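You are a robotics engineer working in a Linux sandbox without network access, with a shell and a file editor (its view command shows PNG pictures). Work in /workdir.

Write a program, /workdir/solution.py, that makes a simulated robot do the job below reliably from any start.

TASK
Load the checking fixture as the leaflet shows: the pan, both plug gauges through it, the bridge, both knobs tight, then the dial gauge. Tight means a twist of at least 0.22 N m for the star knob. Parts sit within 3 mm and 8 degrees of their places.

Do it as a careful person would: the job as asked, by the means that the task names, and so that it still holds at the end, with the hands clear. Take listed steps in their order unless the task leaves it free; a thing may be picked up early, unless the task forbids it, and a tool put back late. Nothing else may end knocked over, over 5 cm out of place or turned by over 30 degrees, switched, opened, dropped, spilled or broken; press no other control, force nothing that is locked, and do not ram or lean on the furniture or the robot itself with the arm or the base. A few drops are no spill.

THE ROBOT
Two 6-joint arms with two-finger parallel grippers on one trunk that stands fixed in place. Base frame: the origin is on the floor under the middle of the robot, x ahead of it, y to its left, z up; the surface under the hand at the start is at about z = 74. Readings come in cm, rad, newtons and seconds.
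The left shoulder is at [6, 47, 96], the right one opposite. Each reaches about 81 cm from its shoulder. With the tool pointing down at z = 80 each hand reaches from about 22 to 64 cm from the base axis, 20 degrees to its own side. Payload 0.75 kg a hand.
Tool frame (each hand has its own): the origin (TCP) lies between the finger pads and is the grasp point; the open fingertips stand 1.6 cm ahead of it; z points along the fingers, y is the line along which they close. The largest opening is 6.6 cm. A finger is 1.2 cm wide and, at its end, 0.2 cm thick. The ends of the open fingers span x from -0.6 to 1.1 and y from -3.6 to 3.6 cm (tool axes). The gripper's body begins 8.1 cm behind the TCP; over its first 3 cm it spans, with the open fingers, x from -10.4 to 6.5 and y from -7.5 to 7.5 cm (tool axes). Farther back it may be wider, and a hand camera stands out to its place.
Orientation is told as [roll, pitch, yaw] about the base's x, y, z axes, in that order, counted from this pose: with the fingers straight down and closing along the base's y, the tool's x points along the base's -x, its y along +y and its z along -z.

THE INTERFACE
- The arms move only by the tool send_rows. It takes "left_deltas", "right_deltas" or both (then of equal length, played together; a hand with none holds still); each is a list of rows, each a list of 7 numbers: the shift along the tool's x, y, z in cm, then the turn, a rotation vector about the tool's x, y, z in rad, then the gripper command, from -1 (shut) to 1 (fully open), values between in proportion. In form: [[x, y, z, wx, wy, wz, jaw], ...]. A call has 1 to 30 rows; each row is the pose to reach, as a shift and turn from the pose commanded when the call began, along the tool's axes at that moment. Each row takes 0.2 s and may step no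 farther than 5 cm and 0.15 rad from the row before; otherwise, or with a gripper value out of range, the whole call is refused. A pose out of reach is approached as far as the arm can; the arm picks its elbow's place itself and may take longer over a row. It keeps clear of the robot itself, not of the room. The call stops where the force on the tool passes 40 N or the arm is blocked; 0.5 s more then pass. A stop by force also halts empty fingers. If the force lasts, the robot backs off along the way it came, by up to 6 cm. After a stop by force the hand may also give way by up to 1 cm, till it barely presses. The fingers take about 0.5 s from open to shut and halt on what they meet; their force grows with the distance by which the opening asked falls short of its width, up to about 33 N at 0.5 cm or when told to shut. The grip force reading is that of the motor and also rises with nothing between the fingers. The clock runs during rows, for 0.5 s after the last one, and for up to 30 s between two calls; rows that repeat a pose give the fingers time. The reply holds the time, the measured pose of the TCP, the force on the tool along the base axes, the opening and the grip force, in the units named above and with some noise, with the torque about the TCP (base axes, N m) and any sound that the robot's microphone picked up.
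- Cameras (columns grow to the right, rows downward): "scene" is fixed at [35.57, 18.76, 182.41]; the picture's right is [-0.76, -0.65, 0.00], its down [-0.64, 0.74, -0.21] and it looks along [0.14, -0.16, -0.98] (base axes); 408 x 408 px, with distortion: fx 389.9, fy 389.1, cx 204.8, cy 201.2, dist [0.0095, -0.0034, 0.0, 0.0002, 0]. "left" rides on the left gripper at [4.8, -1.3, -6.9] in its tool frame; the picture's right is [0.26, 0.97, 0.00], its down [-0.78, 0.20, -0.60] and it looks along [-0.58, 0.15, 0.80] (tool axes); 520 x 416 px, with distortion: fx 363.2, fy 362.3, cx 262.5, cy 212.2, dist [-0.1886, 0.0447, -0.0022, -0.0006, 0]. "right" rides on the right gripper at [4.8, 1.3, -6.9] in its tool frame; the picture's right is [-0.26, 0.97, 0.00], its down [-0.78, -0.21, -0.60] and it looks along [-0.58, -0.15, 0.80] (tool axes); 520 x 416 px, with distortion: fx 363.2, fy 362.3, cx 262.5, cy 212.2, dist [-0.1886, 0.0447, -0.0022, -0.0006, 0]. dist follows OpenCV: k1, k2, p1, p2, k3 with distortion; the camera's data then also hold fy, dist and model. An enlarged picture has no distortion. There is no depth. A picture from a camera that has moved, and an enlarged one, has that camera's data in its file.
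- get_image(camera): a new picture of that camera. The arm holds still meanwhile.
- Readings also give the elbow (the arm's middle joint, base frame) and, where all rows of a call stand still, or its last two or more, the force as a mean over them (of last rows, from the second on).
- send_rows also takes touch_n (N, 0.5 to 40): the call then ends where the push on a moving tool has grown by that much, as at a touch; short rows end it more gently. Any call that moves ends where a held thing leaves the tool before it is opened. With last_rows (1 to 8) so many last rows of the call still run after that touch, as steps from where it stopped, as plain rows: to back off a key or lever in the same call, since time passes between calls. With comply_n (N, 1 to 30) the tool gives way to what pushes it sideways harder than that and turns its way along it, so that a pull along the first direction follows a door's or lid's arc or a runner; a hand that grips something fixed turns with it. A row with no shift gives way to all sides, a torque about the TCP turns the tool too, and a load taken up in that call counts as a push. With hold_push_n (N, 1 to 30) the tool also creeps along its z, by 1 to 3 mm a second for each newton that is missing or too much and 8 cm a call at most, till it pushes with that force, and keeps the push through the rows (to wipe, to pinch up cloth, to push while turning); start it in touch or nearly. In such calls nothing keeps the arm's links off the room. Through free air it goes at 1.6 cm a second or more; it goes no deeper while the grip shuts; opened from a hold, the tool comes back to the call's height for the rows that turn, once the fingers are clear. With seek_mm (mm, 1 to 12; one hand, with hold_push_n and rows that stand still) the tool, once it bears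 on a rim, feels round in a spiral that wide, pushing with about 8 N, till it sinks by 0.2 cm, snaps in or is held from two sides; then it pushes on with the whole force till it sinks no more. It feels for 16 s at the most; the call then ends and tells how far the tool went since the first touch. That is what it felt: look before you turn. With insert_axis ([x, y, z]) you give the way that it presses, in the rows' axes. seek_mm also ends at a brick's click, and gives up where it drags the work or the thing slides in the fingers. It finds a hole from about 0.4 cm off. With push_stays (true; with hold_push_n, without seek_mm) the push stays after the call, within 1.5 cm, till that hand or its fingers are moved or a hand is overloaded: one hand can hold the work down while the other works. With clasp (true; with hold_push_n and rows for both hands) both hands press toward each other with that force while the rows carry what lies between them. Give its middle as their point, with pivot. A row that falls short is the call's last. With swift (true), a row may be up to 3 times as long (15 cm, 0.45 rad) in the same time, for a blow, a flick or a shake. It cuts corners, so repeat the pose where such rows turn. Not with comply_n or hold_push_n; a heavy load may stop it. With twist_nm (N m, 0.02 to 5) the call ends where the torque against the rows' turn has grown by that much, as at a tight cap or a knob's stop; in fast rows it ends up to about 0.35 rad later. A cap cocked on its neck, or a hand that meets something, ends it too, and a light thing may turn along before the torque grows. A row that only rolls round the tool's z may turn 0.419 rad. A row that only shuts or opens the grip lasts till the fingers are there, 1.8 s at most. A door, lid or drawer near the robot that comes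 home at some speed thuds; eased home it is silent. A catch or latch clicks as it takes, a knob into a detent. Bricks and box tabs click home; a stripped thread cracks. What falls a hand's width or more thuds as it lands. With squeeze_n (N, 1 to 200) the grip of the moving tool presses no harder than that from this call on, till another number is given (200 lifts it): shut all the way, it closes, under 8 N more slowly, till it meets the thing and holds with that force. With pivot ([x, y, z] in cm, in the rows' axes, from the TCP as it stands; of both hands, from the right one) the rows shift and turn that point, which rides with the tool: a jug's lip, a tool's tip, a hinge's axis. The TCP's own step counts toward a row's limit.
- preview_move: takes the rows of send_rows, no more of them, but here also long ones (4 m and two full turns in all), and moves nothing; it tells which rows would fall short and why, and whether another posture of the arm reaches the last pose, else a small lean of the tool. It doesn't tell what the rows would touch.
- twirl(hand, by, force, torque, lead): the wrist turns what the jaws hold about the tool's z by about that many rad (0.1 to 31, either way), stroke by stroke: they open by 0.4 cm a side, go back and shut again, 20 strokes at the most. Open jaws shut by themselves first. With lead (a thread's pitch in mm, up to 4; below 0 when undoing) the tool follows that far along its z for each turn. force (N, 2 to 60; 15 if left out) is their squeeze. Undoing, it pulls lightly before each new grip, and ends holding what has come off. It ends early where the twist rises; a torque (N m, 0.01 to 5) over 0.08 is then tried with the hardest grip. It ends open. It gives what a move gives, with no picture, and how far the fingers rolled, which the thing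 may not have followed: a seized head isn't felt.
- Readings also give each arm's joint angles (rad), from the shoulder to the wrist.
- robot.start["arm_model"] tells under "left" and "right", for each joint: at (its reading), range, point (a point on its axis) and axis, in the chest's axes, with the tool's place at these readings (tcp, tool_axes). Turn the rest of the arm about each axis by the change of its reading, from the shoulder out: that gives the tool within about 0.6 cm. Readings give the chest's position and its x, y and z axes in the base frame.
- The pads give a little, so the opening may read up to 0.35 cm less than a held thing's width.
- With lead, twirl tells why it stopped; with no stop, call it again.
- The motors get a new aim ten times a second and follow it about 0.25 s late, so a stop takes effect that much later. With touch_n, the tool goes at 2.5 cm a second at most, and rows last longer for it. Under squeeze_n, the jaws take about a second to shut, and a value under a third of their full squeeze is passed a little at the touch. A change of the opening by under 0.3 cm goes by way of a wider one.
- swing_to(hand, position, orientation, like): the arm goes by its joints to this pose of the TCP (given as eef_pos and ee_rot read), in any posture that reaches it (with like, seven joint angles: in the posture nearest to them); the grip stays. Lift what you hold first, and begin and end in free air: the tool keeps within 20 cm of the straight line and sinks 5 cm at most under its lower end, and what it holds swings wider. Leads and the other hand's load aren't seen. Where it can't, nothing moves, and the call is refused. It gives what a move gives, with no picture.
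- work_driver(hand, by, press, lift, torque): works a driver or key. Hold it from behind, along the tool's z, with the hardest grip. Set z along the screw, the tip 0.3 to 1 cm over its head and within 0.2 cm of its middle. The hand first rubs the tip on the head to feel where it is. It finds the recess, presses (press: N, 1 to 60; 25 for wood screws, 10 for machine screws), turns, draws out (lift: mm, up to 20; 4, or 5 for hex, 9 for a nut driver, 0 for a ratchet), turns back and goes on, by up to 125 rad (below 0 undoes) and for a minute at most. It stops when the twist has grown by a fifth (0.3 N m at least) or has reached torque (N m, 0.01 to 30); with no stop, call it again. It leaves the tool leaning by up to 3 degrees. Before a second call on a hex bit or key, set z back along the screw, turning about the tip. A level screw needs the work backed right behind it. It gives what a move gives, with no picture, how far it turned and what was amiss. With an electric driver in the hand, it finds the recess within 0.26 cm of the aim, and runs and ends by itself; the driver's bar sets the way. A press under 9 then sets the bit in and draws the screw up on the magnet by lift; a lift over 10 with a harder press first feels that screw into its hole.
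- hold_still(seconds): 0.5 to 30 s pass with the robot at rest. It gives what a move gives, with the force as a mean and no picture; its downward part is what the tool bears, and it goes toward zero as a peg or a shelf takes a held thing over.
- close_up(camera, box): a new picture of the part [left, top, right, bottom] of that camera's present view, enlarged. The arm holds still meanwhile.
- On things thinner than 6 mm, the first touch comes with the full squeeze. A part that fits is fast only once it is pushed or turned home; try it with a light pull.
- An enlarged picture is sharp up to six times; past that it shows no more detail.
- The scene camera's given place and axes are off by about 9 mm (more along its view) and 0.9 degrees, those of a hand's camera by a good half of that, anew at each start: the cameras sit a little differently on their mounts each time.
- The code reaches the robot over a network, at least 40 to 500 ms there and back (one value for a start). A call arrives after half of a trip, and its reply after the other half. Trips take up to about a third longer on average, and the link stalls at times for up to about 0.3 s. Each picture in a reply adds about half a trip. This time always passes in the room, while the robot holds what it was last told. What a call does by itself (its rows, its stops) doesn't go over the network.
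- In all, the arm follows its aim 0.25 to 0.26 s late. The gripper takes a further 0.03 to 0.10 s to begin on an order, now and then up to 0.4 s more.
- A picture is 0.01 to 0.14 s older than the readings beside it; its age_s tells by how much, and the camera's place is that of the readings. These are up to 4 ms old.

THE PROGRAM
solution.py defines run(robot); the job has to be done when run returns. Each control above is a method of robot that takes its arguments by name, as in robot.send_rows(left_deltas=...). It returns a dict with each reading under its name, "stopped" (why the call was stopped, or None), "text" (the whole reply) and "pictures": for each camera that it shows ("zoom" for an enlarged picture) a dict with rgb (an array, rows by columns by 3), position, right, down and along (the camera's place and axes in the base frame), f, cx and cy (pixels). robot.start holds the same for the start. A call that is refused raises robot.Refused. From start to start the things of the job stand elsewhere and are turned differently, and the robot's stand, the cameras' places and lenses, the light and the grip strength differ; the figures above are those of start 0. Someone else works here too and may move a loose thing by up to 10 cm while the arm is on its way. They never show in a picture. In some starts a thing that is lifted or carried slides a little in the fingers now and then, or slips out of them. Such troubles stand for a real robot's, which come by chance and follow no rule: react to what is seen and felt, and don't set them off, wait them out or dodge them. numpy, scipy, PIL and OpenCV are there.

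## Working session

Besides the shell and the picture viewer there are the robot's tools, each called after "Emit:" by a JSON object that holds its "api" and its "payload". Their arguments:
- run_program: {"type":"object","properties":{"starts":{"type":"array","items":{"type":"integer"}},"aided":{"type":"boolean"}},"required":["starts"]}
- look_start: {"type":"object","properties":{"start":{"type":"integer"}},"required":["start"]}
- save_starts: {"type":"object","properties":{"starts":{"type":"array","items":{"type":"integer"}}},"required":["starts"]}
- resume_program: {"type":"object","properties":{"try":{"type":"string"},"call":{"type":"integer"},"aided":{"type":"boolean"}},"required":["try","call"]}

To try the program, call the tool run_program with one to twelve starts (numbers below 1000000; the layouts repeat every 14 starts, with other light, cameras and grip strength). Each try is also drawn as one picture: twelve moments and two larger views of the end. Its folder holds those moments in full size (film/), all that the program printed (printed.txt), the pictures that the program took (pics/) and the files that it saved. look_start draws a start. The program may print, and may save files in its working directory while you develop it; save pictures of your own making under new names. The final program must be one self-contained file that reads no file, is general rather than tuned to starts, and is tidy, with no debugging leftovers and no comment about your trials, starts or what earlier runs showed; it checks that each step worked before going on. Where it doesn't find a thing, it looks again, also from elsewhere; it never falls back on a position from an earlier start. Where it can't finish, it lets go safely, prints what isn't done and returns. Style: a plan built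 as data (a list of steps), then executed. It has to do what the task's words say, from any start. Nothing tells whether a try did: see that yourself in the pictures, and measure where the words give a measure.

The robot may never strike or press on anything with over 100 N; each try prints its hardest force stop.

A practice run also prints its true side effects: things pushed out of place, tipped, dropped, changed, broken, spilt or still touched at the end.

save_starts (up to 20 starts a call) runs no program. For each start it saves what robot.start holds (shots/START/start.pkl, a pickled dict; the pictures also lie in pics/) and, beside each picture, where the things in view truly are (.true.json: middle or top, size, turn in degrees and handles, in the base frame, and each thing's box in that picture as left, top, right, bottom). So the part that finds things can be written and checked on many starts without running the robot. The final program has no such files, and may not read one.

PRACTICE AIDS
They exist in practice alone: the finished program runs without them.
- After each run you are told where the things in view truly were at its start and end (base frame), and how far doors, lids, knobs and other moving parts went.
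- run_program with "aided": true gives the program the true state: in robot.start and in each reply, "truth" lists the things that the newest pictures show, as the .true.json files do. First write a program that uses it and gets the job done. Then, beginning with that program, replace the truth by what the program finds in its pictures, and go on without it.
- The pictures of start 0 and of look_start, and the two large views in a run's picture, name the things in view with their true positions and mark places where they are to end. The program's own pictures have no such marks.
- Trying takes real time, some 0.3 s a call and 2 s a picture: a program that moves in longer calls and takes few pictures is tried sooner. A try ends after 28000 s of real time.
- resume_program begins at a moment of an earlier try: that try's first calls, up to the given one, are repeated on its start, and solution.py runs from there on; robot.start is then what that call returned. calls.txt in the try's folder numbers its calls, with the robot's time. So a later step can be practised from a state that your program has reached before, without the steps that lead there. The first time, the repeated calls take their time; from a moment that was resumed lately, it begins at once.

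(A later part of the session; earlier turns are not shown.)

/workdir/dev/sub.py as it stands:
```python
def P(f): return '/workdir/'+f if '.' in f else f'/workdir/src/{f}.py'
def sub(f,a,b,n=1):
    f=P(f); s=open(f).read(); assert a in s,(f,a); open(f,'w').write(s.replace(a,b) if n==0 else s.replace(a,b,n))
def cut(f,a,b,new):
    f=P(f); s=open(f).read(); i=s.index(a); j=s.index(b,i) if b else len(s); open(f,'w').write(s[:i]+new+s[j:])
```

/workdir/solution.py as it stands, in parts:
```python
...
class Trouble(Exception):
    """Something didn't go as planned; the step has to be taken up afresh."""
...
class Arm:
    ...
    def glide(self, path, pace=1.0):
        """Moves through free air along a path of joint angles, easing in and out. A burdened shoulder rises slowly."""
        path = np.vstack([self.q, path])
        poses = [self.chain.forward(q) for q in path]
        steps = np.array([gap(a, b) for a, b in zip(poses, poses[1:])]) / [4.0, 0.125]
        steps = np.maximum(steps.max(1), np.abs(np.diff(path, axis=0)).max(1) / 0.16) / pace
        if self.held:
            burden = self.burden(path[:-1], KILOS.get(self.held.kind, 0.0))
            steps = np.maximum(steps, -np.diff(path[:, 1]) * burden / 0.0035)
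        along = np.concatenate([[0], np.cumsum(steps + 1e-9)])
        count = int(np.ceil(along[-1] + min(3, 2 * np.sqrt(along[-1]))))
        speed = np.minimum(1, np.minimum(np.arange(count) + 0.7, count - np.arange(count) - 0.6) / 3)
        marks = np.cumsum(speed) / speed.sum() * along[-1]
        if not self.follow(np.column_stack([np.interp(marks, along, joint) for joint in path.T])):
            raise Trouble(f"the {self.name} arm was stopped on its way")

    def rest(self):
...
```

View /tmp/m.png

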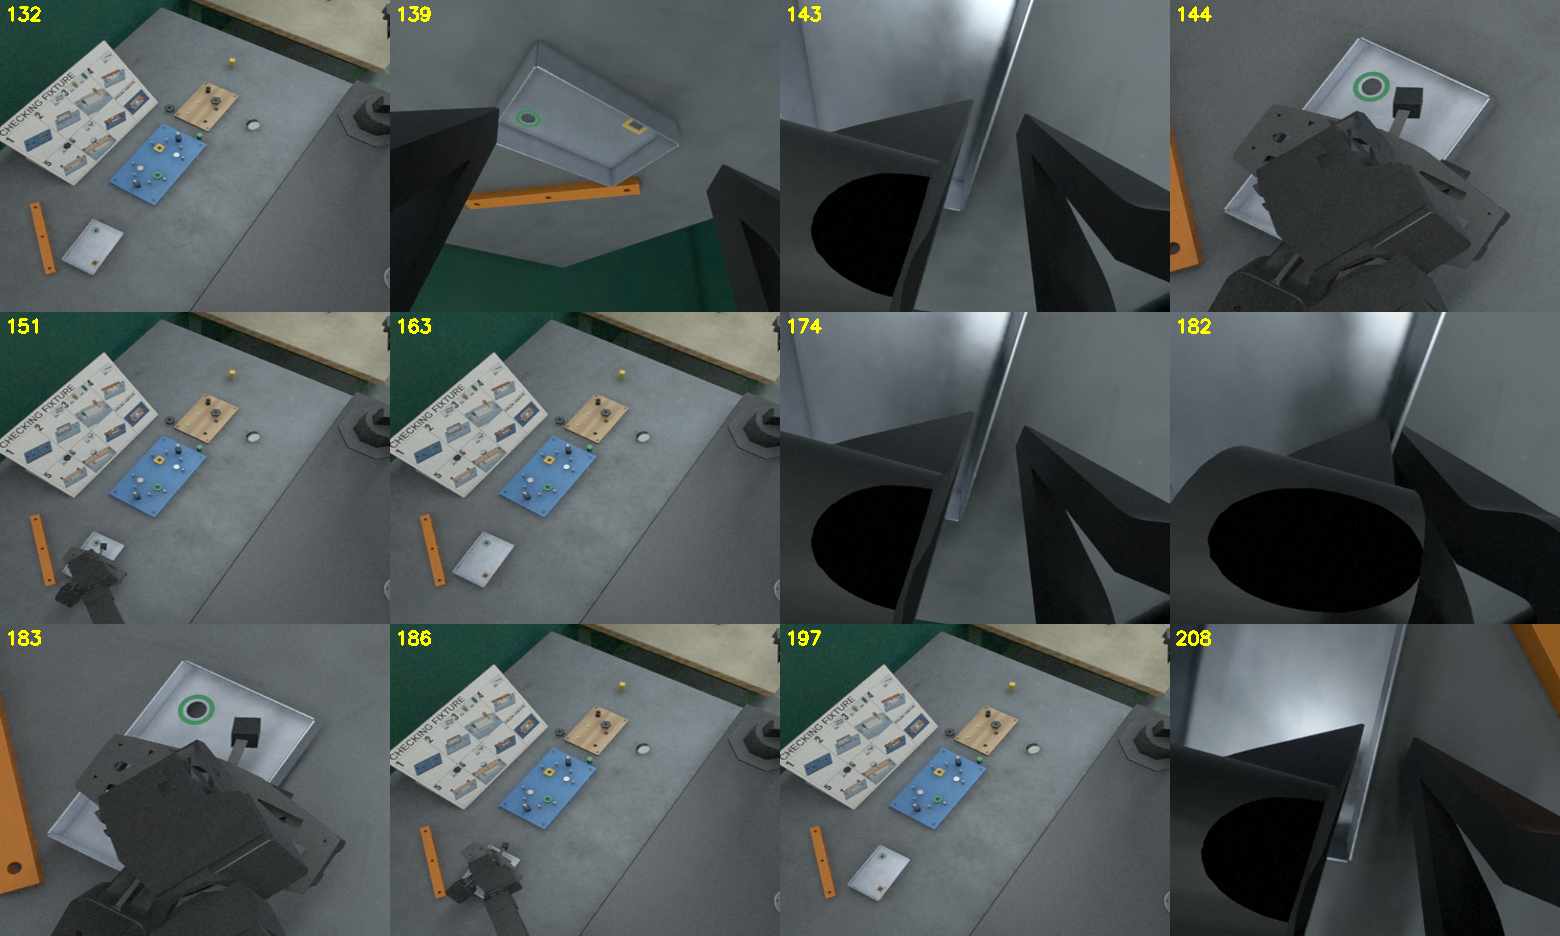

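```bash
cd /workdir && grep -h -m1 "held thing left" runs/039_start301/log.txt | cut -c1-300; cat > /tmp/e.py <<'EOF'
from sub import *
sub('f_arm','''            raise Trouble(f"the {self.name} arm was stopped on its way")
''','''            raise Trouble(f"a move with the {self.held.kind.name if self.held else 'empty hand'} {self.stop}")
''')
EOF
PYTHONPATH=dev python3 /tmp/e.py && cat src/*.py > solution.py && OMP_NUM_THREADS=1 python3 -c "import solution" && awk 'length>120' solution.py | wc -l && rm -rf src_v2 && cp -r src src_v2 && md5sum solution.py && df -h /workdir | tail -1
```

```text
[235 472s]   ! send_rows stopped in row 8 (left hand): the held thing left the tool; the commanded pose is now the measured one []
0
0832328be811ae362a52b5af069acfa3  solution.py
/dev/vda        252G  7.7G   74G  10% /
```

Emit:
{"api": "run_program", "payload": {"starts": [432,433,434,435,436,437,438,439,440,441,442,443]}}

```text
start 432: the program ran to its end; ended at 1656 s after 785 calls; force stops 0; side effects: none; picture: runs/041_start432/film.png
truly, at the start (base frame, cm): cover pan middle [40.8, 25.6, 75.4], turned -45.0 degrees; round plug gauge middle [38.9, -0.7, 76.2], turned 74.0 degrees; square plug gauge middle [41.8, -31.8, 76.2], turned -96.0 degrees; clamp bridge middle [55.6, 32.7, 74.6], turned -101.0 degrees; dial gauge middle [61.2, -9.7, 76.3], turned -92.0 degrees; star knob middle [58.7, -44.5, 75.0], turned -127.0 degrees; star knob middle [41.6, -13.0, 75.0], turned 124.0 degrees
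truly, at the end (base frame, cm): cover pan middle [52.0, -1.0, 78.6], turned -90.0 degrees; round plug gauge middle [49.2, 3.5, 78.4], turned 115.0 degrees; square plug gauge middle [54.8, -5.5, 78.4], turned 90.0 degrees; clamp bridge middle [52.0, -1.1, 80.6], turned 90.0 degrees; dial gauge middle [52.1, -1.1, 80.4], turned -88.0 degrees; star knob middle [52.0, 9.6, 82.2], turned -19.0 degrees; star knob middle [52.0, -11.6, 82.2], turned 29.0 degrees
The fixture is loaded.

start 433: the program ran to its end; ended at 1710 s after 961 calls; force stops 0; side effects: none; picture: runs/041_start433/film.png
truly, at the start (base frame, cm): cover pan middle [43.8, 27.4, 75.4], turned 112.0 degrees; round plug gauge middle [47.2, 8.8, 76.2], turned 146.0 degrees; square plug gauge middle [41.5, -5.4, 76.2], turned 8.0 degrees; clamp bridge middle [64.3, 39.9, 74.6], turned 59.0 degrees; dial gauge middle [58.4, -35.0, 76.1], turned -117.0 degrees; star knob middle [59.7, -24.0, 76.6], turned -73.0 degrees; star knob middle [68.7, -32.8, 75.0], turned -87.0 degrees
truly, at the end (base frame, cm): cover pan middle [57.0, 4.0, 78.6], turned -90.0 degrees; round plug gauge middle [54.2, 8.5, 78.4], turned 159.0 degrees; square plug gauge middle [59.8, -0.5, 78.4], turned 0.0 degrees; clamp bridge middle [57.0, 4.0, 80.6], turned -90.0 degrees; dial gauge middle [57.0, 4.0, 80.4], turned -90.0 degrees; star knob middle [57.0, 14.6, 82.2], turned 46.0 degrees; star knob middle [57.0, -6.6, 82.2], turned -178.0 degrees
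The fixture is loaded.

start 434: the program ran to its end; ended at 1874 s after 930 calls; force stops 0; side effects: none; picture: runs/041_start434/film.png
truly, at the start (base frame, cm): cover pan middle [38.1, 19.7, 75.4], turned 51.0 degrees; round plug gauge middle [38.4, -17.1, 76.2], turned -150.0 degrees; square plug gauge middle [71.6, -21.3, 76.2], turned -119.0 degrees; clamp bridge middle [62.3, 34.4, 74.6], turned 80.0 degrees; dial gauge middle [59.0, -28.4, 77.7], turned 121.0 degrees; star knob middle [48.2, -31.8, 75.0], turned -22.0 degrees; star knob middle [48.8, -17.2, 75.0], turned -9.0 degrees
truly, at the end (base frame, cm): cover pan middle [57.1, 4.0, 78.6], turned -90.0 degrees; round plug gauge middle [54.2, 8.5, 78.4], turned -91.0 degrees; square plug gauge middle [59.8, -0.5, 78.4], turned -90.0 degrees; clamp bridge middle [57.1, 3.9, 80.6], turned 90.0 degrees; dial gauge middle [57.1, 3.9, 80.4], turned -90.0 degrees; star knob middle [57.0, 14.6, 82.2], turned 162.0 degrees; star knob middle [57.0, -6.6, 82.2], turned -66.0 degrees
The fixture is loaded.

start 435: the program ran to its end; ended at 1492 s after 793 calls; force stops 0; side effects: none; picture: runs/041_start435/film.png
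truly, at the start (base frame, cm): cover pan middle [45.4, 20.8, 75.4], turned -18.0 degrees; round plug gauge middle [40.7, 4.5, 76.2], turned -67.0 degrees; square plug gauge middle [55.7, -16.0, 76.2], turned 92.0 degrees; clamp bridge middle [55.2, 34.4, 74.6], turned -162.0 degrees; dial gauge middle [43.9, -18.1, 75.3], turned -105.0 degrees; star knob middle [43.1, -29.1, 75.0], turned 146.0 degrees; star knob middle [52.5, -27.4, 76.6], turned -158.0 degrees
truly, at the end (base frame, cm): cover pan middle [52.0, -1.0, 78.6], turned -90.0 degrees; round plug gauge middle [49.2, 3.5, 78.4], turned 25.0 degrees; square plug gauge middle [54.8, -5.5, 78.4], turned 0.0 degrees; clamp bridge middle [52.0, -1.1, 80.6], turned 90.0 degrees; dial gauge middle [52.0, -1.1, 80.4], turned -90.0 degrees; star knob middle [52.0, -11.6, 82.2], turned -47.0 degrees; star knob middle [52.0, 9.6, 82.2], turned -22.0 degrees
Trying again: a move with the star knob stopped in row 8 (right hand): the held thing left the tool; the commanded pose is now the measured one
The fixture is loaded.

start 436: the program ran to its end; ended at 1661 s after 962 calls; force stops 0; side effects: none; picture: runs/041_start436/film.png
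truly, at the start (base frame, cm): cover pan middle [36.1, 15.0, 75.4], turned 77.0 degrees; round plug gauge middle [43.2, -28.3, 76.2], turned -104.0 degrees; square plug gauge middle [38.9, -34.8, 76.2], turned -29.0 degrees; clamp bridge middle [61.0, 29.8, 74.6], turned 7.0 degrees; dial gauge middle [56.0, -24.8, 76.1], turned -41.0 degrees; star knob middle [51.2, -33.7, 76.6], turned 4.0 degrees; star knob middle [61.4, -41.7, 75.6], turned 94.0 degrees
truly, at the end (base frame, cm): cover pan middle [52.0, -6.0, 78.6], turned -90.0 degrees; round plug gauge middle [49.2, -1.5, 78.4], turned -47.0 degrees; square plug gauge middle [54.8, -10.5, 78.4], turned 180.0 degrees; clamp bridge middle [52.0, -6.0, 80.6], turned 90.0 degrees; dial gauge middle [52.0, -6.0, 80.4], turned -90.0 degrees; star knob middle [52.0, 4.6, 82.2], turned 168.0 degrees; star knob middle [52.0, -16.6, 82.2], turned 165.0 degrees
Trying again: the bridge has moved
The fixture is loaded.

start 437: the program ran to its end; ended at 1791 s after 934 calls; force stops 0; side effects: none; picture: runs/041_start437/film.png
truly, at the start (base frame, cm): cover pan middle [37.3, 26.8, 75.4], turned 137.0 degrees; round plug gauge middle [63.1, -28.0, 76.2], turned 139.0 degrees; square plug gauge middle [34.5, -34.6, 76.2], turned -139.0 degrees; clamp bridge middle [45.7, 13.8, 74.6], turned -177.0 degrees; dial gauge middle [45.3, -20.9, 76.3], turned -162.0 degrees; star knob middle [63.0, -43.5, 75.0], turned 54.0 degrees; star knob middle [50.4, -35.4, 76.6], turned 90.0 degrees
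truly, at the end (base frame, cm): cover pan middle [52.0, -6.0, 78.6], turned -90.0 degrees; round plug gauge middle [49.2, -1.5, 78.4], turned 147.0 degrees; square plug gauge middle [54.8, -10.5, 78.4], turned 90.0 degrees; clamp bridge middle [52.1, -5.9, 80.6], turned 90.0 degrees; dial gauge middle [52.0, -5.9, 80.4], turned -90.0 degrees; star knob middle [52.0, -16.6, 82.2], turned 8.0 degrees; star knob middle [52.0, 4.6, 82.2], turned -96.0 degrees
The fixture is loaded.

start 438: the program ran to its end; ended at 1603 s after 859 calls; force stops 0; side effects: none; picture: runs/041_start438/film.png
truly, at the start (base frame, cm): cover pan middle [44.0, 24.3, 75.4], turned 67.0 degrees; round plug gauge middle [36.4, 3.1, 76.2], turned -119.0 degrees; square plug gauge middle [44.7, -30.1, 76.2], turned -124.0 degrees; clamp bridge middle [57.9, 28.8, 74.6], turned -84.0 degrees; dial gauge middle [42.1, -14.8, 75.3], turned -35.0 degrees; star knob middle [61.7, -0.4, 75.2], turned -82.0 degrees; star knob middle [62.0, -33.0, 75.0], turned -145.0 degrees
truly, at the end (base frame, cm): cover pan middle [52.0, -1.0, 78.6], turned -90.0 degrees; round plug gauge middle [49.2, 3.5, 78.4], turned 91.0 degrees; square plug gauge middle [54.8, -5.5, 78.4], turned 90.0 degrees; clamp bridge middle [52.0, -1.0, 80.6], turned 90.0 degrees; dial gauge middle [52.0, -1.0, 80.4], turned -90.0 degrees; star knob middle [52.0, 9.6, 82.2], turned -55.0 degrees; star knob middle [52.0, -11.6, 82.2], turned 176.0 degrees
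Trying again: the pan has slipped out
Trying again: the bridge has moved
Trying again: a move with the bridge stopped in row 8 (left hand): the held thing left the tool; the commanded pose is now the measured one
The fixture is loaded.

start 439: the program ran to its end; ended at 1617 s after 983 calls; force stops 0; side effects: none; picture: runs/041_start439/film.png
truly, at the start (base frame, cm): cover pan middle [47.9, 23.6, 75.4], turned 60.0 degrees; round plug gauge middle [62.6, -32.8, 74.9], turned 95.0 degrees; square plug gauge middle [67.2, -25.0, 76.2], turned -20.0 degrees; clamp bridge middle [64.6, 9.3, 74.6], turned 84.0 degrees; dial gauge middle [39.5, -23.7, 75.3], turned 134.0 degrees; star knob middle [53.1, -34.0, 76.6], turned 133.0 degrees; star knob middle [47.2, -45.4, 75.2], turned -7.0 degrees
truly, at the end (base frame, cm): cover pan middle [52.0, -6.0, 78.6], turned -90.0 degrees; round plug gauge middle [49.2, -1.5, 78.4], turned 14.0 degrees; square plug gauge middle [54.8, -10.5, 78.4], turned 0.0 degrees; clamp bridge middle [52.0, -6.0, 80.6], turned -90.0 degrees; dial gauge middle [52.0, -6.0, 80.4], turned -87.0 degrees; star knob middle [52.0, -16.6, 82.2], turned 115.0 degrees; star knob middle [52.0, 4.6, 82.2], turned 140.0 degrees
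Trying again: the bridge was hemmed in
Trying again: the bridge was hemmed in
The fixture is loaded.

start 440: the program ran to its end; ended at 1884 s after 942 calls; force stops 0; side effects: none; picture: runs/041_start440/film.png
truly, at the start (base frame, cm): cover pan middle [44.1, 24.8, 75.4], turned 85.0 degrees; round plug gauge middle [34.1, -26.4, 76.2], turned -8.0 degrees; square plug gauge middle [38.0, -13.9, 76.2], turned -46.0 degrees; clamp bridge middle [59.3, 33.7, 74.6], turned -105.0 degrees; dial gauge middle [59.4, -27.3, 76.1], turned 75.0 degrees; star knob middle [66.4, -32.3, 75.0], turned -87.0 degrees; star knob middle [68.2, -20.0, 75.0], turned -88.0 degrees
truly, at the end (base frame, cm): cover pan middle [52.0, -1.0, 78.6], turned -90.0 degrees; round plug gauge middle [49.2, 3.5, 78.4], turned 110.0 degrees; square plug gauge middle [54.8, -5.5, 78.4], turned 0.0 degrees; clamp bridge middle [52.0, -1.0, 80.6], turned 90.0 degrees; dial gauge middle [52.0, -1.0, 80.4], turned -88.0 degrees; star knob middle [52.0, 9.6, 82.2], turned 93.0 degrees; star knob middle [52.0, -11.6, 82.2], turned -130.0 degrees
Trying again: the round plug gauge isn't where it was
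The fixture is loaded.

start 441: the program ran to its end; ended at 1613 s after 869 calls; force stops 0; side effects: none; picture: runs/041_start441/film.png
truly, at the start (base frame, cm): 
truly, at the end (base frame, cm): cover pan middle [52.0, -1.0, 78.6], turned -90.0 degrees; round plug gauge middle [49.2, 3.5, 78.4], turned -164.0 degrees; square plug gauge middle [54.8, -5.5, 78.4], turned 90.0 degrees; clamp bridge middle [52.1, -1.1, 80.6], turned -90.0 degrees; dial gauge middle [52.1, -1.1, 80.4], turned -89.0 degrees; star knob middle [52.0, 9.6, 82.2], turned 119.0 degrees; star knob middle [52.0, -11.6, 82.2], turned -47.0 degrees
Trying again: the bridge was hemmed in
Trying again: the bridge was hemmed in
The fixture is loaded.

start 442: the program ran to its end; ended at 1251 s after 804 calls; force stops 0; side effects: none; picture: runs/041_start442/film.png
truly, at the start (base frame, cm): cover pan middle [44.3, 31.7, 75.4], turned 100.0 degrees; round plug gauge middle [47.3, -16.2, 76.2], turned -116.0 degrees; square plug gauge middle [64.2, -30.0, 76.2], turned 85.0 degrees; clamp bridge middle [63.7, 38.2, 74.6], turned -39.0 degrees; dial gauge middle [37.6, -31.2, 75.3], turned -171.0 degrees; star knob middle [62.3, -21.9, 75.0], turned -42.0 degrees; star knob middle [51.3, -32.1, 76.6], turned -155.0 degrees
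truly, at the end (base frame, cm): cover pan middle [52.0, -1.0, 78.6], turned -90.0 degrees; round plug gauge middle [49.2, 3.5, 78.4], turned 161.0 degrees; square plug gauge middle [54.8, -5.5, 78.4], turned 91.0 degrees; clamp bridge middle [52.0, -1.0, 80.6], turned -90.0 degrees; dial gauge middle [52.0, -0.9, 80.4], turned -91.0 degrees; star knob middle [52.0, -11.6, 82.2], turned -117.0 degrees; star knob middle [52.0, 9.6, 82.2], turned 15.0 degrees
The fixture is loaded.

start 443: the program ran to its end; ended at 1588 s after 755 calls; force stops 0; side effects: none; picture: runs/041_start443/film.png
truly, at the start (base frame, cm): cover pan middle [42.8, 24.5, 75.4], turned 73.0 degrees; round plug gauge middle [35.7, 2.1, 76.2], turned -125.0 degrees; square plug gauge middle [65.8, -29.8, 76.2], turned 75.0 degrees; clamp bridge middle [61.9, 36.3, 74.6], turned -86.0 degrees; dial gauge middle [38.2, -6.9, 77.0], turned -109.0 degrees; star knob middle [64.5, 9.9, 75.0], turned -102.0 degrees; star knob middle [46.9, -40.4, 75.2], turned -73.0 degrees
truly, at the end (base frame, cm): cover pan middle [52.0, -1.0, 78.6], turned -90.0 degrees; round plug gauge middle [49.2, 3.5, 78.4], turned 90.0 degrees; square plug gauge middle [54.8, -5.5, 78.4], turned 90.0 degrees; clamp bridge middle [52.0, -1.0, 80.6], turned -90.0 degrees; dial gauge middle [52.0, -1.0, 80.4], turned -89.0 degrees; star knob middle [52.0, 9.6, 82.2], turned -53.0 degrees; star knob middle [52.0, -11.6, 82.2], turned -15.0 degrees
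The fixture is loaded.
```

```bash
cd /workdir && md5sum solution.py runs/041_start443/solution.py && cat runs/041_start438/printed.txt
```

```text
0832328be811ae362a52b5af069acfa3  solution.py
0832328be811ae362a52b5af069acfa3  runs/041_start443/solution.py
Trying again: the pan has slipped out
Trying again: the bridge has moved
Trying again: a move with the bridge stopped in row 8 (left hand): the held thing left the tool; the commanded pose is now the measured one
The fixture is loaded.
```

View /workdir/runs/041_start438/film.png

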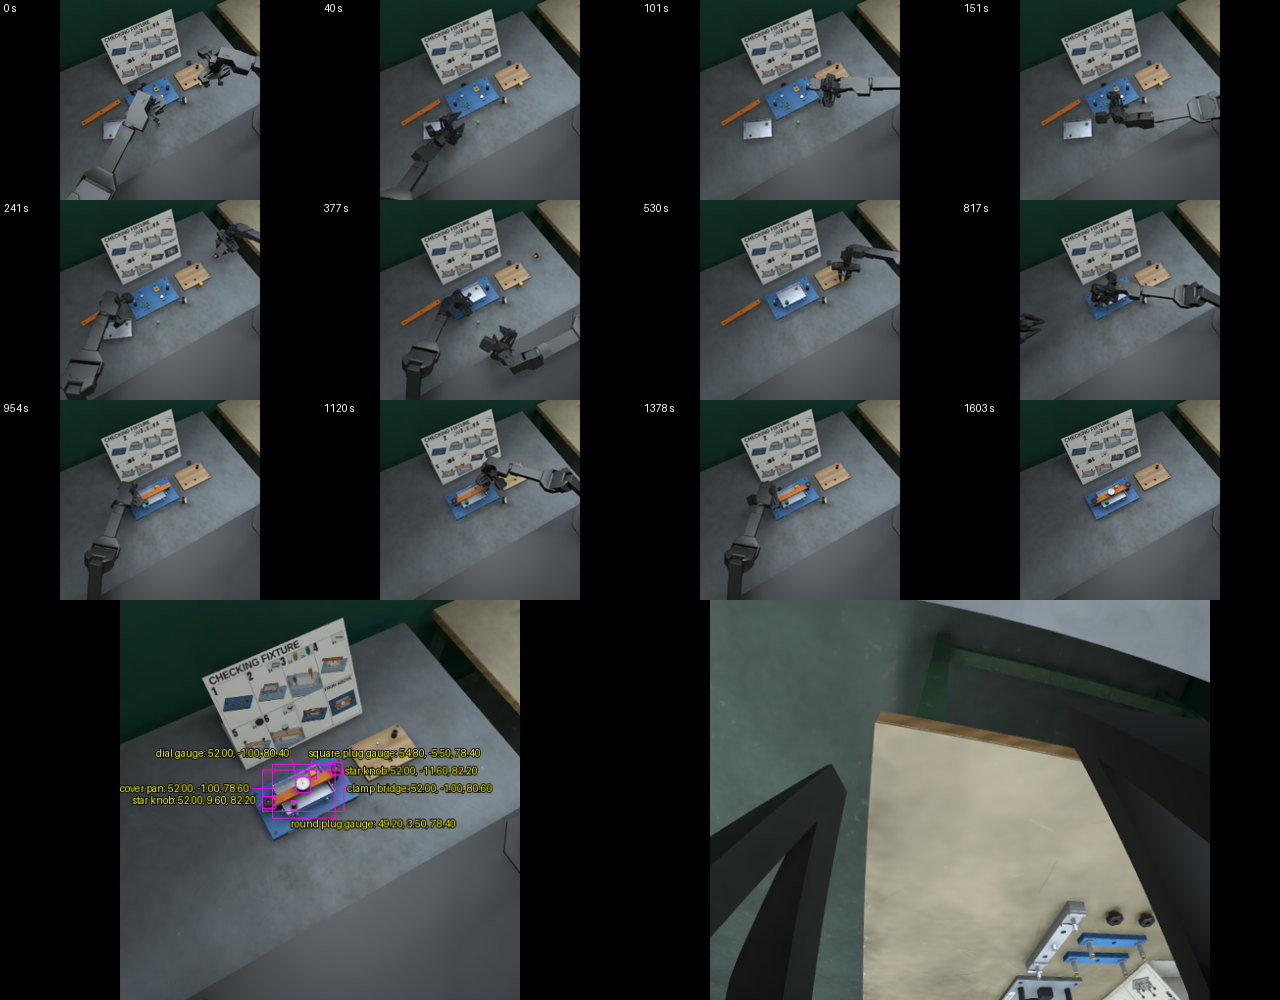

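Emit:
{"api": "run_program", "payload": {"starts": [444,445,7012,7013,7014,7015,7016,7017,7019,7021,7022,7023]}}

```text
start 444: the program ran to its end; ended at 1250 s after 766 calls; force stops 0; side effects: none; picture: runs/042_start444/film.png
truly, at the start (base frame, cm): cover pan middle [34.5, 30.0, 75.4], turned 57.0 degrees; round plug gauge middle [36.2, -27.9, 76.2], turned -164.0 degrees; square plug gauge middle [50.3, -18.4, 76.2], turned 149.0 degrees; clamp bridge middle [65.4, 28.5, 74.6], turned -35.0 degrees; dial gauge middle [64.8, -32.6, 75.3], turned -114.0 degrees; star knob middle [61.6, -18.7, 75.0], turned -6.0 degrees; star knob middle [39.7, -18.5, 75.0], turned 89.0 degrees
truly, at the end (base frame, cm): cover pan middle [52.0, -1.0, 78.6], turned -90.0 degrees; round plug gauge middle [49.2, 3.6, 78.4], turned -93.0 degrees; square plug gauge middle [54.8, -5.5, 78.4], turned 0.0 degrees; clamp bridge middle [52.1, -1.0, 80.6], turned -90.0 degrees; dial gauge middle [52.1, -1.0, 80.4], turned -90.0 degrees; star knob middle [52.0, -11.6, 82.2], turned -84.0 degrees; star knob middle [52.0, 9.6, 82.2], turned -173.0 degrees
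The fixture is loaded.

start 445: the program ran to its end; ended at 1153 s after 724 calls; force stops 0; side effects: none; picture: runs/042_start445/film.png
truly, at the start (base frame, cm): cover pan middle [37.3, 15.4, 75.4], turned -4.0 degrees; round plug gauge middle [38.9, -21.0, 76.2], turned 65.0 degrees; square plug gauge middle [64.2, -23.7, 76.2], turned 2.0 degrees; clamp bridge middle [42.7, -3.5, 74.6], turned 9.0 degrees; dial gauge middle [45.7, -43.7, 76.1], turned -91.0 degrees; star knob middle [48.2, -53.6, 76.6], turned 90.0 degrees; star knob middle [41.2, -33.4, 75.0], turned -148.0 degrees
truly, at the end (base frame, cm): cover pan middle [52.0, -21.0, 78.6], turned -90.0 degrees; round plug gauge middle [49.2, -16.5, 78.4], turned -12.0 degrees; square plug gauge middle [54.8, -25.5, 78.4], turned 0.0 degrees; clamp bridge middle [52.0, -21.0, 80.6], turned 90.0 degrees; dial gauge middle [52.1, -20.9, 80.4], turned -89.0 degrees; star knob middle [52.0, -10.4, 82.2], turned -107.0 degrees; star knob middle [52.0, -31.6, 82.2], turned 142.0 degrees
The fixture is loaded.

start 7012: the program ran to its end; ended at 1584 s after 855 calls; force stops 0; side effects: none; picture: runs/042_start7012/film.png
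truly, at the start (base frame, cm): cover pan middle [40.8, 25.6, 75.4], turned -45.0 degrees; round plug gauge middle [38.9, -0.7, 76.2], turned 74.0 degrees; square plug gauge middle [41.9, -31.8, 76.2], turned -96.0 degrees; clamp bridge middle [55.6, 32.7, 74.6], turned -101.0 degrees; dial gauge middle [61.2, -9.6, 76.3], turned -92.0 degrees; star knob middle [58.7, -44.5, 75.0], turned -127.0 degrees; star knob middle [41.6, -13.0, 75.0], turned 124.0 degrees
truly, at the end (base frame, cm): cover pan middle [52.0, -0.9, 78.6], turned -90.0 degrees; round plug gauge middle [49.2, 3.5, 78.4], turned 118.0 degrees; square plug gauge middle [54.8, -5.5, 78.4], turned 0.0 degrees; clamp bridge middle [52.0, -1.0, 80.6], turned 90.0 degrees; dial gauge middle [52.0, -1.0, 80.4], turned -89.0 degrees; star knob middle [52.0, -11.6, 82.2], turned -90.0 degrees; star knob middle [52.0, 9.6, 82.2], turned -126.0 degrees
Trying again: the star knob has moved
Trying again: a move with the dial gauge stopped in row 8 (right hand): the held thing left the tool; the commanded pose is now the measured one
The fixture is loaded.

start 7013: the program ran to its end; ended at 1755 s after 1015 calls; force stops 0; side effects: none; picture: runs/042_start7013/film.png
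truly, at the start (base frame, cm): cover pan middle [43.8, 27.4, 75.4], turned 112.0 degrees; round plug gauge middle [47.2, 8.8, 76.2], turned 146.0 degrees; square plug gauge middle [41.5, -5.4, 76.2], turned 8.0 degrees; clamp bridge middle [64.3, 39.9, 74.6], turned 59.0 degrees; dial gauge middle [58.4, -35.0, 76.1], turned -117.0 degrees; star knob middle [59.7, -24.0, 76.6], turned -73.0 degrees; star knob middle [68.7, -32.8, 75.0], turned -87.0 degrees
truly, at the end (base frame, cm): cover pan middle [57.0, 4.0, 78.6], turned -90.0 degrees; round plug gauge middle [54.2, 8.5, 78.4], turned -165.0 degrees; square plug gauge middle [59.8, -0.5, 78.4], turned 1.0 degrees; clamp bridge middle [57.0, 4.0, 80.6], turned -90.0 degrees; dial gauge middle [57.0, 3.9, 80.4], turned -90.0 degrees; star knob middle [57.0, 14.6, 82.3], turned -166.0 degrees; star knob middle [57.0, -6.6, 82.2], turned 141.0 degrees
The fixture is loaded.

start 7014: the program ran to its end; ended at 1601 s after 959 calls; force stops 0; side effects: none; picture: runs/042_start7014/film.png
truly, at the start (base frame, cm): cover pan middle [38.1, 19.7, 75.4], turned 51.0 degrees; round plug gauge middle [38.4, -17.1, 76.2], turned -150.0 degrees; square plug gauge middle [71.6, -21.3, 76.2], turned -119.0 degrees; clamp bridge middle [62.3, 34.4, 74.6], turned 80.0 degrees; dial gauge middle [59.0, -28.4, 77.7], turned 121.0 degrees; star knob middle [48.2, -31.8, 75.0], turned -22.0 degrees; star knob middle [48.8, -17.2, 75.0], turned -9.0 degrees
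truly, at the end (base frame, cm): cover pan middle [57.1, 3.9, 78.6], turned -90.0 degrees; round plug gauge middle [54.2, 8.5, 78.4], turned -92.0 degrees; square plug gauge middle [59.8, -0.5, 78.4], turned -90.0 degrees; clamp bridge middle [57.0, 3.9, 80.6], turned -90.0 degrees; dial gauge middle [57.1, 4.0, 80.4], turned -91.0 degrees; star knob middle [57.0, 14.6, 82.2], turned 134.0 degrees; star knob middle [57.0, -6.6, 82.2], turned -60.0 degrees
Trying again: the bridge has moved
Trying again: a move with the bridge stopped in row 11 (left hand): the held thing left the tool; the commanded pose is now the measured one
The fixture is loaded.

start 7015: the program ran to its end; ended at 1433 s after 820 calls; force stops 0; side effects: none; picture: runs/042_start7015/film.png
truly, at the start (base frame, cm): cover pan middle [45.4, 20.8, 75.4], turned -18.0 degrees; round plug gauge middle [40.7, 4.5, 76.2], turned -67.0 degrees; square plug gauge middle [55.7, -16.0, 76.2], turned 92.0 degrees; clamp bridge middle [55.2, 34.4, 74.6], turned -162.0 degrees; dial gauge middle [43.9, -18.1, 75.3], turned -105.0 degrees; star knob middle [43.1, -29.1, 75.0], turned 146.0 degrees; star knob middle [52.5, -27.4, 76.6], turned -158.0 degrees
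truly, at the end (base frame, cm): cover pan middle [52.0, -1.0, 78.6], turned -90.0 degrees; round plug gauge middle [49.2, 3.5, 78.4], turned 24.0 degrees; square plug gauge middle [54.8, -5.5, 78.4], turned 0.0 degrees; clamp bridge middle [52.0, -1.1, 80.6], turned 90.0 degrees; dial gauge middle [52.0, -1.0, 80.4], turned -90.0 degrees; star knob middle [52.0, 9.6, 82.2], turned 52.0 degrees; star knob middle [52.0, -11.6, 82.2], turned 147.0 degrees
The fixture is loaded.

start 7016: the program ran to its end; ended at 1574 s after 934 calls; force stops 0; side effects: none; picture: runs/042_start7016/film.png
truly, at the start (base frame, cm): cover pan middle [36.1, 15.0, 75.4], turned 77.0 degrees; round plug gauge middle [43.2, -28.3, 76.2], turned -104.0 degrees; square plug gauge middle [38.9, -34.8, 76.2], turned -29.0 degrees; clamp bridge middle [61.0, 29.8, 74.6], turned 7.0 degrees; dial gauge middle [56.0, -24.8, 76.1], turned -41.0 degrees; star knob middle [51.2, -33.7, 76.6], turned 4.0 degrees; star knob middle [61.4, -41.7, 75.6], turned 94.0 degrees
truly, at the end (base frame, cm): cover pan middle [52.0, -6.0, 78.6], turned -90.0 degrees; round plug gauge middle [49.2, -1.5, 78.4], turned 168.0 degrees; square plug gauge middle [54.8, -10.5, 78.4], turned 180.0 degrees; clamp bridge middle [52.1, -6.0, 80.6], turned 90.0 degrees; dial gauge middle [52.1, -5.9, 80.4], turned -88.0 degrees; star knob middle [52.0, 4.6, 82.2], turned 128.0 degrees; star knob middle [52.0, -16.6, 82.2], turned 173.0 degrees
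Trying again: the pan has moved
The fixture is loaded.

start 7017: the program ran to its end; ended at 1693 s after 904 calls; force stops 0; side effects: none; picture: runs/042_start7017/film.png
truly, at the start (base frame, cm): cover pan middle [37.3, 26.8, 75.4], turned 137.0 degrees; round plug gauge middle [63.1, -28.0, 76.2], turned 139.0 degrees; square plug gauge middle [34.5, -34.6, 76.2], turned -139.0 degrees; clamp bridge middle [45.7, 13.8, 74.6], turned -177.0 degrees; dial gauge middle [45.3, -20.9, 76.3], turned -162.0 degrees; star knob middle [63.0, -43.5, 75.0], turned 54.0 degrees; star knob middle [50.4, -35.4, 76.6], turned 90.0 degrees
truly, at the end (base frame, cm): cover pan middle [52.0, -6.0, 78.6], turned -90.0 degrees; round plug gauge middle [49.2, -1.5, 78.4], turned 120.0 degrees; square plug gauge middle [54.8, -10.5, 78.4], turned 90.0 degrees; clamp bridge middle [52.1, -6.0, 80.6], turned 90.0 degrees; dial gauge middle [52.1, -6.0, 80.4], turned -91.0 degrees; star knob middle [52.0, -16.6, 82.2], turned 9.0 degrees; star knob middle [52.0, 4.6, 82.2], turned -163.0 degrees
The fixture is loaded.

start 7019: the program ran to its end; ended at 1860 s after 1032 calls; force stops 0; side effects: none; picture: runs/042_start7019/film.png
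truly, at the start (base frame, cm): cover pan middle [47.9, 23.6, 75.4], turned 60.0 degrees; round plug gauge middle [62.6, -32.8, 74.9], turned 95.0 degrees; square plug gauge middle [67.2, -25.0, 76.2], turned -20.0 degrees; clamp bridge middle [64.6, 9.3, 74.6], turned 84.0 degrees; dial gauge middle [39.5, -23.7, 75.3], turned 134.0 degrees; star knob middle [53.1, -34.0, 76.6], turned 133.0 degrees; star knob middle [47.2, -45.4, 75.2], turned -7.0 degrees
truly, at the end (base frame, cm): cover pan middle [52.0, -6.0, 78.6], turned -90.0 degrees; round plug gauge middle [49.2, -1.5, 78.4], turned 3.0 degrees; square plug gauge middle [54.8, -10.5, 78.4], turned 90.0 degrees; clamp bridge middle [52.1, -5.9, 80.6], turned -90.0 degrees; dial gauge middle [52.0, -6.0, 80.4], turned -90.0 degrees; star knob middle [52.0, -16.6, 82.2], turned 106.0 degrees; star knob middle [52.0, 4.6, 82.2], turned 117.0 degrees
Trying again: the bridge was hemmed in
Trying again: the bridge was hemmed in
The fixture is loaded.

start 7021: the program ran to its end; ended at 1770 s after 1056 calls; force stops 0; side effects: none; picture: runs/042_start7021/film.png
truly, at the start (base frame, cm): 
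truly, at the end (base frame, cm): cover pan middle [52.0, -1.0, 78.6], turned -90.0 degrees; round plug gauge middle [49.2, 3.5, 78.4], turned -155.0 degrees; square plug gauge middle [54.8, -5.5, 78.4], turned 90.0 degrees; clamp bridge middle [52.1, -1.1, 80.6], turned -90.0 degrees; dial gauge middle [52.1, -1.1, 80.4], turned -89.0 degrees; star knob middle [52.0, 9.6, 82.2], turned 127.0 degrees; star knob middle [52.0, -11.6, 82.2], turned -132.0 degrees
Trying again: the bridge was hemmed in
Trying again: the bridge was hemmed in
Trying again: the pan has moved
Trying again: the star knob isn't where it was
Looking in the fixture: can't find the star knob
The fixture is loaded.

start 7022: the program ran to its end; ended at 1333 s after 764 calls; force stops 0; side effects: none; picture: runs/042_start7022/film.png
truly, at the start (base frame, cm): cover pan middle [44.2, 31.7, 75.4], turned 100.0 degrees; round plug gauge middle [47.3, -16.2, 76.2], turned -116.0 degrees; square plug gauge middle [64.2, -30.0, 76.2], turned 85.0 degrees; clamp bridge middle [63.7, 38.2, 74.6], turned -39.0 degrees; dial gauge middle [37.6, -31.2, 75.3], turned -171.0 degrees; star knob middle [62.3, -21.9, 75.0], turned -42.0 degrees; star knob middle [51.3, -32.1, 76.6], turned -155.0 degrees
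truly, at the end (base frame, cm): cover pan middle [52.0, -1.0, 78.6], turned -90.0 degrees; round plug gauge middle [49.2, 3.5, 78.4], turned -85.0 degrees; square plug gauge middle [54.8, -5.5, 78.4], turned 90.0 degrees; clamp bridge middle [52.1, -1.0, 80.6], turned -90.0 degrees; dial gauge middle [52.0, -1.0, 80.4], turned -89.0 degrees; star knob middle [52.0, -11.6, 82.2], turned -99.0 degrees; star knob middle [52.0, 9.6, 82.2], turned -41.0 degrees
The fixture is loaded.

start 7023: the program ran to its end; ended at 1239 s after 781 calls; force stops 0; side effects: none; picture: runs/042_start7023/film.png
truly, at the start (base frame, cm): cover pan middle [42.8, 24.4, 75.4], turned 73.0 degrees; round plug gauge middle [35.7, 2.1, 76.2], turned -125.0 degrees; square plug gauge middle [65.8, -29.8, 76.2], turned 75.0 degrees; clamp bridge middle [61.9, 36.3, 74.6], turned -86.0 degrees; dial gauge middle [38.2, -6.9, 77.0], turned -109.0 degrees; star knob middle [64.5, 9.9, 75.0], turned -102.0 degrees; star knob middle [46.9, -40.4, 75.2], turned -73.0 degrees
truly, at the end (base frame, cm): cover pan middle [52.0, -1.0, 78.6], turned -90.0 degrees; round plug gauge middle [49.2, 3.5, 78.4], turned -18.0 degrees; square plug gauge middle [54.8, -5.5, 78.4], turned 90.0 degrees; clamp bridge middle [52.0, -1.1, 80.6], turned -90.0 degrees; dial gauge middle [52.1, -1.1, 80.4], turned -92.0 degrees; star knob middle [52.0, 9.6, 82.2], turned -62.0 degrees; star knob middle [52.0, -11.6, 82.2], turned -31.0 degrees
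The fixture is loaded.
```

```bash
cd /workdir && awk '{d=$2-p; p=$2; printf "%s:%.1f%s ", $1,d, ($4=="close_up"?"P":($4=="swing_to"?"SW":""))}' runs/042_start7013/calls.txt | sed 's/.* 430:/430:/' | fold -w 220
```

```text
430:1.3 431:3.5 432:1.1 433:1.1 434:1.1 435:1.1 436:1.1 437:1.1 438:1.1 439:1.1 440:1.1 441:1.1 442:1.1 443:1.1 444:1.1 445:1.3 446:2.6 447:1.1 448:1.5 449:1.0SW 450:1.7 451:1.1 452:2.9 453:1.1 454:1.3 455:3.9 456:1.1 45
7:1.3 458:3.5 459:3.1 460:1.1 461:1.1 462:1.8 463:3.7 464:1.1 465:1.3 466:3.5 467:1.1 468:1.2 469:1.3 470:2.4 471:1.1 472:1.3 473:2.3 474:2.6 475:1.1 476:0.2P 477:3.3 478:1.1 479:0.2P 480:7.2 481:1.1 482:0.1P 483:6.6 484
:1.1 485:0.2P 486:8.7 487:2.1 488:1.1 489:0.2P 490:2.5 491:2.3 492:1.1 493:1.3 494:2.4 495:1.1 496:0.2P 497:0.4P 498:6.8 499:4.1 500:5.2 501:1.0 502:1.1 503:0.2P 504:0.4P 505:0.3P 506:3.3 507:1.1 508:0.1P 509:0.4P 510:0.
3P 511:1.8 512:1.1 513:1.1 514:1.1 515:1.1 516:1.1 517:1.1 518:1.1 519:1.1 520:1.2 521:1.1 522:1.1 523:1.1 524:1.3 525:2.5 526:0.2P 527:0.4P 528:0.3P 529:5.9 530:2.9 531:2.9 532:1.2 533:1.1 534:1.1 535:1.1 536:1.3 537:1.
3 538:3.7 539:1.1 540:1.3 541:4.9 542:1.1 543:1.3 544:1.1 545:4.1 546:1.1 547:1.3 548:4.9 549:1.1 550:1.1 551:1.1 552:1.9 553:1.1 554:3.7 555:1.1 556:1.3 557:4.9 558:1.1 559:1.1 560:1.8 561:1.1 562:4.4 563:1.0 564:1.4 56
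5:4.9 566:1.1 567:1.1 568:1.3 569:1.1 570:3.7 571:1.1 572:1.3 573:4.9 574:1.2 575:1.1 576:1.3 577:1.1 578:3.7 579:1.1 580:1.3 581:5.0 582:1.1 583:1.1 584:1.1 585:1.3 586:1.1 587:3.7 588:1.1 589:1.3 590:4.9 591:1.1 592:1.
1 593:1.1 594:1.1 595:1.1 596:1.1 597:1.1 598:1.1 599:1.9 600:3.7 601:1.1 602:1.3 603:4.9 604:1.1 605:1.1 606:1.1 607:1.7 608:3.7 609:1.2 610:1.3 611:4.9 612:1.1 613:1.1 614:1.8 615:4.6 616:1.0 617:1.4 618:4.9 619:1.1 62
0:1.1 621:1.8 622:3.7 623:1.1 624:1.3 625:4.9 626:1.1 627:1.1 628:1.8 629:5.0 630:1.1 631:1.3 632:5.0 633:1.1 634:1.1 635:1.8 636:4.5 637:1.1 638:1.3 639:4.9 640:1.1 641:1.2 642:1.1 643:1.5 644:4.1 645:1.1 646:1.3 647:5.
0 648:1.1 649:1.1 650:1.1 651:1.3 652:4.5 653:1.1 654:1.3 655:4.9 656:1.1 657:1.1 658:1.3 659:4.9 660:1.1 661:1.3 662:4.9 663:1.1 664:1.1 665:1.8 666:5.4 667:1.0 668:1.3 669:5.0 670:1.1 671:1.1 672:1.3 673:4.1 674:1.1 67
5:1.3 676:4.9 677:1.1 678:1.1 679:1.1 680:1.8 681:4.5 682:1.1 683:1.4 684:4.9 685:1.1 686:1.1 687:1.3 688:3.7 689:1.1 690:1.3 691:4.9 692:1.1 693:1.1 694:1.3 695:3.7 696:1.1 697:1.3 698:4.9 699:1.1 700:1.2 701:1.1 702:1.
1 703:1.8 704:3.7 705:1.1 706:1.3 707:5.0 708:1.1 709:1.1 710:1.1 711:1.3 712:4.7 713:1.1 714:1.3 715:4.9 716:1.1 717:1.1 718:1.3 719:6.3 720:1.1 721:1.3 722:4.9 723:1.1 724:1.1 725:1.3 726:4.8 727:1.0 728:1.4 729:4.9 73
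0:1.1 731:1.1 732:1.8 733:2.8 734:1.1 735:1.3 736:1.0SW 737:2.3 738:1.1 739:1.1 740:1.2 741:1.1 742:1.3 743:0.9 744:0.9 745:0.9 746:1.0 747:0.9 748:0.9 749:0.9 750:0.9 751:0.9 752:0.9 753:0.9 754:0.9 755:0.9 756:0.9 757:
0.9 758:0.9 759:0.9 760:0.9 761:0.9 762:0.9 763:0.9 764:1.1 765:1.3 766:4.3 767:1.1 768:1.1 769:1.2 770:1.8 771:0.9 772:0.9 773:0.9 774:0.9 775:1.0 776:1.0 777:0.9 778:0.9 779:0.9 780:0.9 781:0.9 782:0.9 783:0.9 784:1.0 
785:0.9 786:0.9 787:0.9 788:0.9 789:0.9 790:1.0 791:0.9 792:1.1 793:1.3 794:4.3 795:1.1 796:1.1 797:1.1 798:1.8 799:1.1 800:1.0 801:0.8 802:0.9 803:1.0 804:1.0 805:0.8 806:1.0 807:1.0 808:1.0 809:0.8 810:1.0 811:0.9 812:
1.1 813:0.9 814:0.9 815:0.9 816:0.9 817:0.9 818:0.9 819:0.9 820:1.1 821:1.3 822:2.3 823:2.6 824:1.1 825:0.2P 826:6.0 827:1.1 828:0.2P 829:7.3 830:5.9 831:2.9 832:1.1 833:1.1 834:1.1 835:1.1 836:1.2 837:1.8 838:4.5 839:1.
1 840:1.3 841:0.9SW 842:1.3 843:1.1 844:1.1 845:1.2 846:1.1 847:1.1 848:1.3 849:0.9 850:0.9 851:0.9 852:0.9 853:0.9 854:0.9 855:0.9 856:1.1 857:1.3 858:1.1 859:2.9 860:1.1 861:1.1 862:1.1 863:1.3 864:0.9 865:0.9 866:1.1 
867:1.3 868:1.1 869:1.1 870:1.3 871:0.9 872:0.9 873:1.1 874:1.3 875:2.3 876:1.8 877:1.2 878:0.1P 879:4.0 880:1.1 881:0.2P 882:7.8 883:1.1 884:0.2P 885:4.8 886:1.1 887:0.2P 888:6.8 889:1.9 890:1.1 891:0.2P 892:2.8 893:2.1
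 894:1.2 895:1.1 896:1.0 897:1.2 898:1.0 899:1.9 900:2.4 901:1.1 902:0.2P 903:0.3P 904:6.8 905:6.3 906:4.5 907:1.1 908:1.1 909:0.2P 910:0.4P 911:0.3P 912:3.3 913:1.1 914:0.2P 915:0.3P 916:0.4P 917:1.6 918:1.1 919:1.1 920
:1.1 921:1.2 922:1.0 923:1.2 924:1.1 925:1.1 926:1.1 927:1.1 928:1.1 929:1.1 930:1.1 931:1.1 932:1.1 933:1.1 934:1.1 935:1.1 936:1.1 937:1.1 938:1.1 939:1.1 940:1.1 941:1.1 942:1.1 943:1.1 944:1.1 945:1.2 946:1.1 947:1.1
 948:1.1 949:1.1 950:1.1 951:1.1 952:1.1 953:1.1 954:1.1 955:1.1 956:1.1 957:1.1 958:1.1 959:1.1 960:1.1 961:1.1 962:1.1 963:1.1 964:1.1 965:1.2 966:1.1 967:1.3 968:2.3 969:0.2P 970:0.3P 971:0.3P 972:7.5 973:1.1 974:3.6 
975:1.1 976:0.2P 977:4.6 978:1.0 979:0.2P 980:7.0 981:2.8 982:1.1 983:1.1 984:1.3 985:4.3 986:1.1 987:1.3 988:2.3 989:0.2P 990:0.3P 991:2.6 992:1.1 993:0.2P 994:4.4 995:1.1 996:0.2P 997:6.3 998:2.7 999:1.1 1000:1.1 1001:
1.8 1002:2.0 1003:1.2 1004:1.3 1005:2.3 1006:0.2P 1007:0.3P 1008:2.9 1009:1.1 1010:0.2P 1011:4.5 1012:1.1 1013:0.2P 1014:5.7 1015:0.2P 
```

```bash
cd /workdir && cat exp/probe.py; cat dev/tn.sh; grep -E "turned|way_left|stroke|wring" runs/039_start307/log.txt | cut -c1-260
```

```text
def run(robot):
    spy=start_dev(robot)
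    try:
        job=Job(spy); job.step=0
        while job.step<len(PLAN):
            title,action,*args=PLAN[job.step]; log('STEP',title)
            if not job.attempt(getattr(Job,action.__name__),*args):
                log('NOT DONE',title); _print('NOT DONE',title); return
            job.step+=1
        log('ALL DONE'); _print('ALL DONE')
        leaf=[t for t in job.things if t.kind is LEAFLET]
        ims=[job.look(None,job.fixture.middle,30.0).rgb,job.look(None,job.seated['dial'].middle,10.0).rgb]
        if leaf: ims+=[job.look(None,leaf[0].middle+EY*y-EZ*4,24.0).rgb for y in (8,-14)]
        save('leaf',ims)
        spy.hold_still(seconds=30)
        for name in ('right knob','left knob'):
            down=shifted(job.seat(name),-EZ*THREAD)
            arm,tools,axis=job.stroke(down[:3,3]+EZ*1.45)
            k0=int(np.argmax([job.room(arm,q,[job.seated['dial']],3.0) for q in arm.joints(tools[:-3])]))
            tools=tools[k0:]
            job.park(job.other(arm)); arm.opening=5.6
            job.travel(arm,arm.solve(shifted(tools[0],EZ*4.0),TIPS,arm.joints(tools[0])))
            arm.glide(arm.column(tools[0],TIPS,[3.0,2.0,1.0,0.3]),0.15); arm.settle(tools[0],TIPS,0.2)
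            q0=arm.q[5]; out=[]
            def state():
                t=arm.twist; r=spy.get_image(camera=arm.name)
                ks=[t for t in r['truth'] if 'knob' in t['name']]
                k=min(ks,key=lambda t:np.linalg.norm(np.array(t['centre'])-down[:3,3])) if ks else {}
                out.append(f"{np.degrees(arm.q[5]-q0):.0f}/{t*100:.0f}/{k.get('yaw',0):.0f}")
            state(); arm.set_jaws(0.0)
            for aim in arm.spin(axis,TIPS,0.6,0.06):
                arm.play([aim]); state()
            log('PROBE',name,axis[0].round(2),' '.join(out))
            arm.rest(); arm.set_jaws(5.6); job.rise(arm,5.0)
    except Exception:
        log(traceback.format_exc()); _print('CRASH')
#!/bin/bash
for d in /workdir/runs/$1_*; do grep -h "turned (" $d/log.txt | sed 's/np.float64//' | grep "W[0-9]\|False" | awk -v d=${d##*start} '{printf "%s %.7s %s...", d,$4,$5; for(i=NF-4>6?NF-4:6;i<=NF;i++) printf " %s",$i; print ""}'; done
[377 590s] stroke left 300 [0. 0. 1.] lean [6. 6. 6.]
[434 697s] turned (np.float64(0.0002697377886192315), True)  300:8 299:7 299:4 300:3 299:7 300:7 219:8
[441 708s] way_left left knob -0.016140908052949543 reckoned 0.0002697377886107244
[491 784s] stroke right 80 [0.41 0.   0.91] lean [28.78 30.   28.9 ]
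[751 1224s] wring 35/22 39/22 41/22 48/22 47/24 45/26 51/26 46/26 27/22 36/19 42/16 51/15 57/15 10/19 20/19 29/20 42/22 48/25 43/21 34/17 40/15
[778 1250s] wring 21/31 19/31 -0/28 8/24 20/22 35/22 47/24 45/28 47/28 53/28 49/24 10/22 15/21 19/20 21/20 39/21 50/22 49/24 46/25 41/22 33/19
[806 1277s] wring 33/31 25/31 0/31 7/28 11/22 19/21 35/21 45/24 46/28 33/29 25/29 27/28 8/25 11/22 25/20 39/19 49/21 53/22 49/24 49/25 20/19
[808 1280s] turned (np.float64(-0.1454716036620751), True)  109:11 107:11 109:17 109:16 109:18 109:10 108:7 108:20 109:17 109:13 108:14 109:20 109:21 108:21 109:14 108:26 109:22 108:10 108:19 109:28 109:17 108:16 108:22 109:10 109:22 109:31 109:7 108:33 11:-16
[815 1292s] way_left right knob -0.07451698014839114 reckoned -2.886579864025407e-15
[816 1295s] stroke left 300 [0. 0. 1.] lean [6. 6. 6.]
[844 1338s] wring 20/22 22/21 19/20 26/20 31/21 36/21 25/21 31/21 34/22 46/22
[855 1349s] wring 39/20 45/20
[865 1359s] wring 33/20 43/20
[867 1361s] turned (np.float64(-0.028042766670386327), True)  39:-19T W33:46 W5:45 W5:43
[874 1371s] way_left left knob -0.062124655437574505 reckoned -2.886579864025407e-15
[947 1478s] stroke left 80 [0.41 0.   0.91] lean [28.87 30.   28.81]
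```

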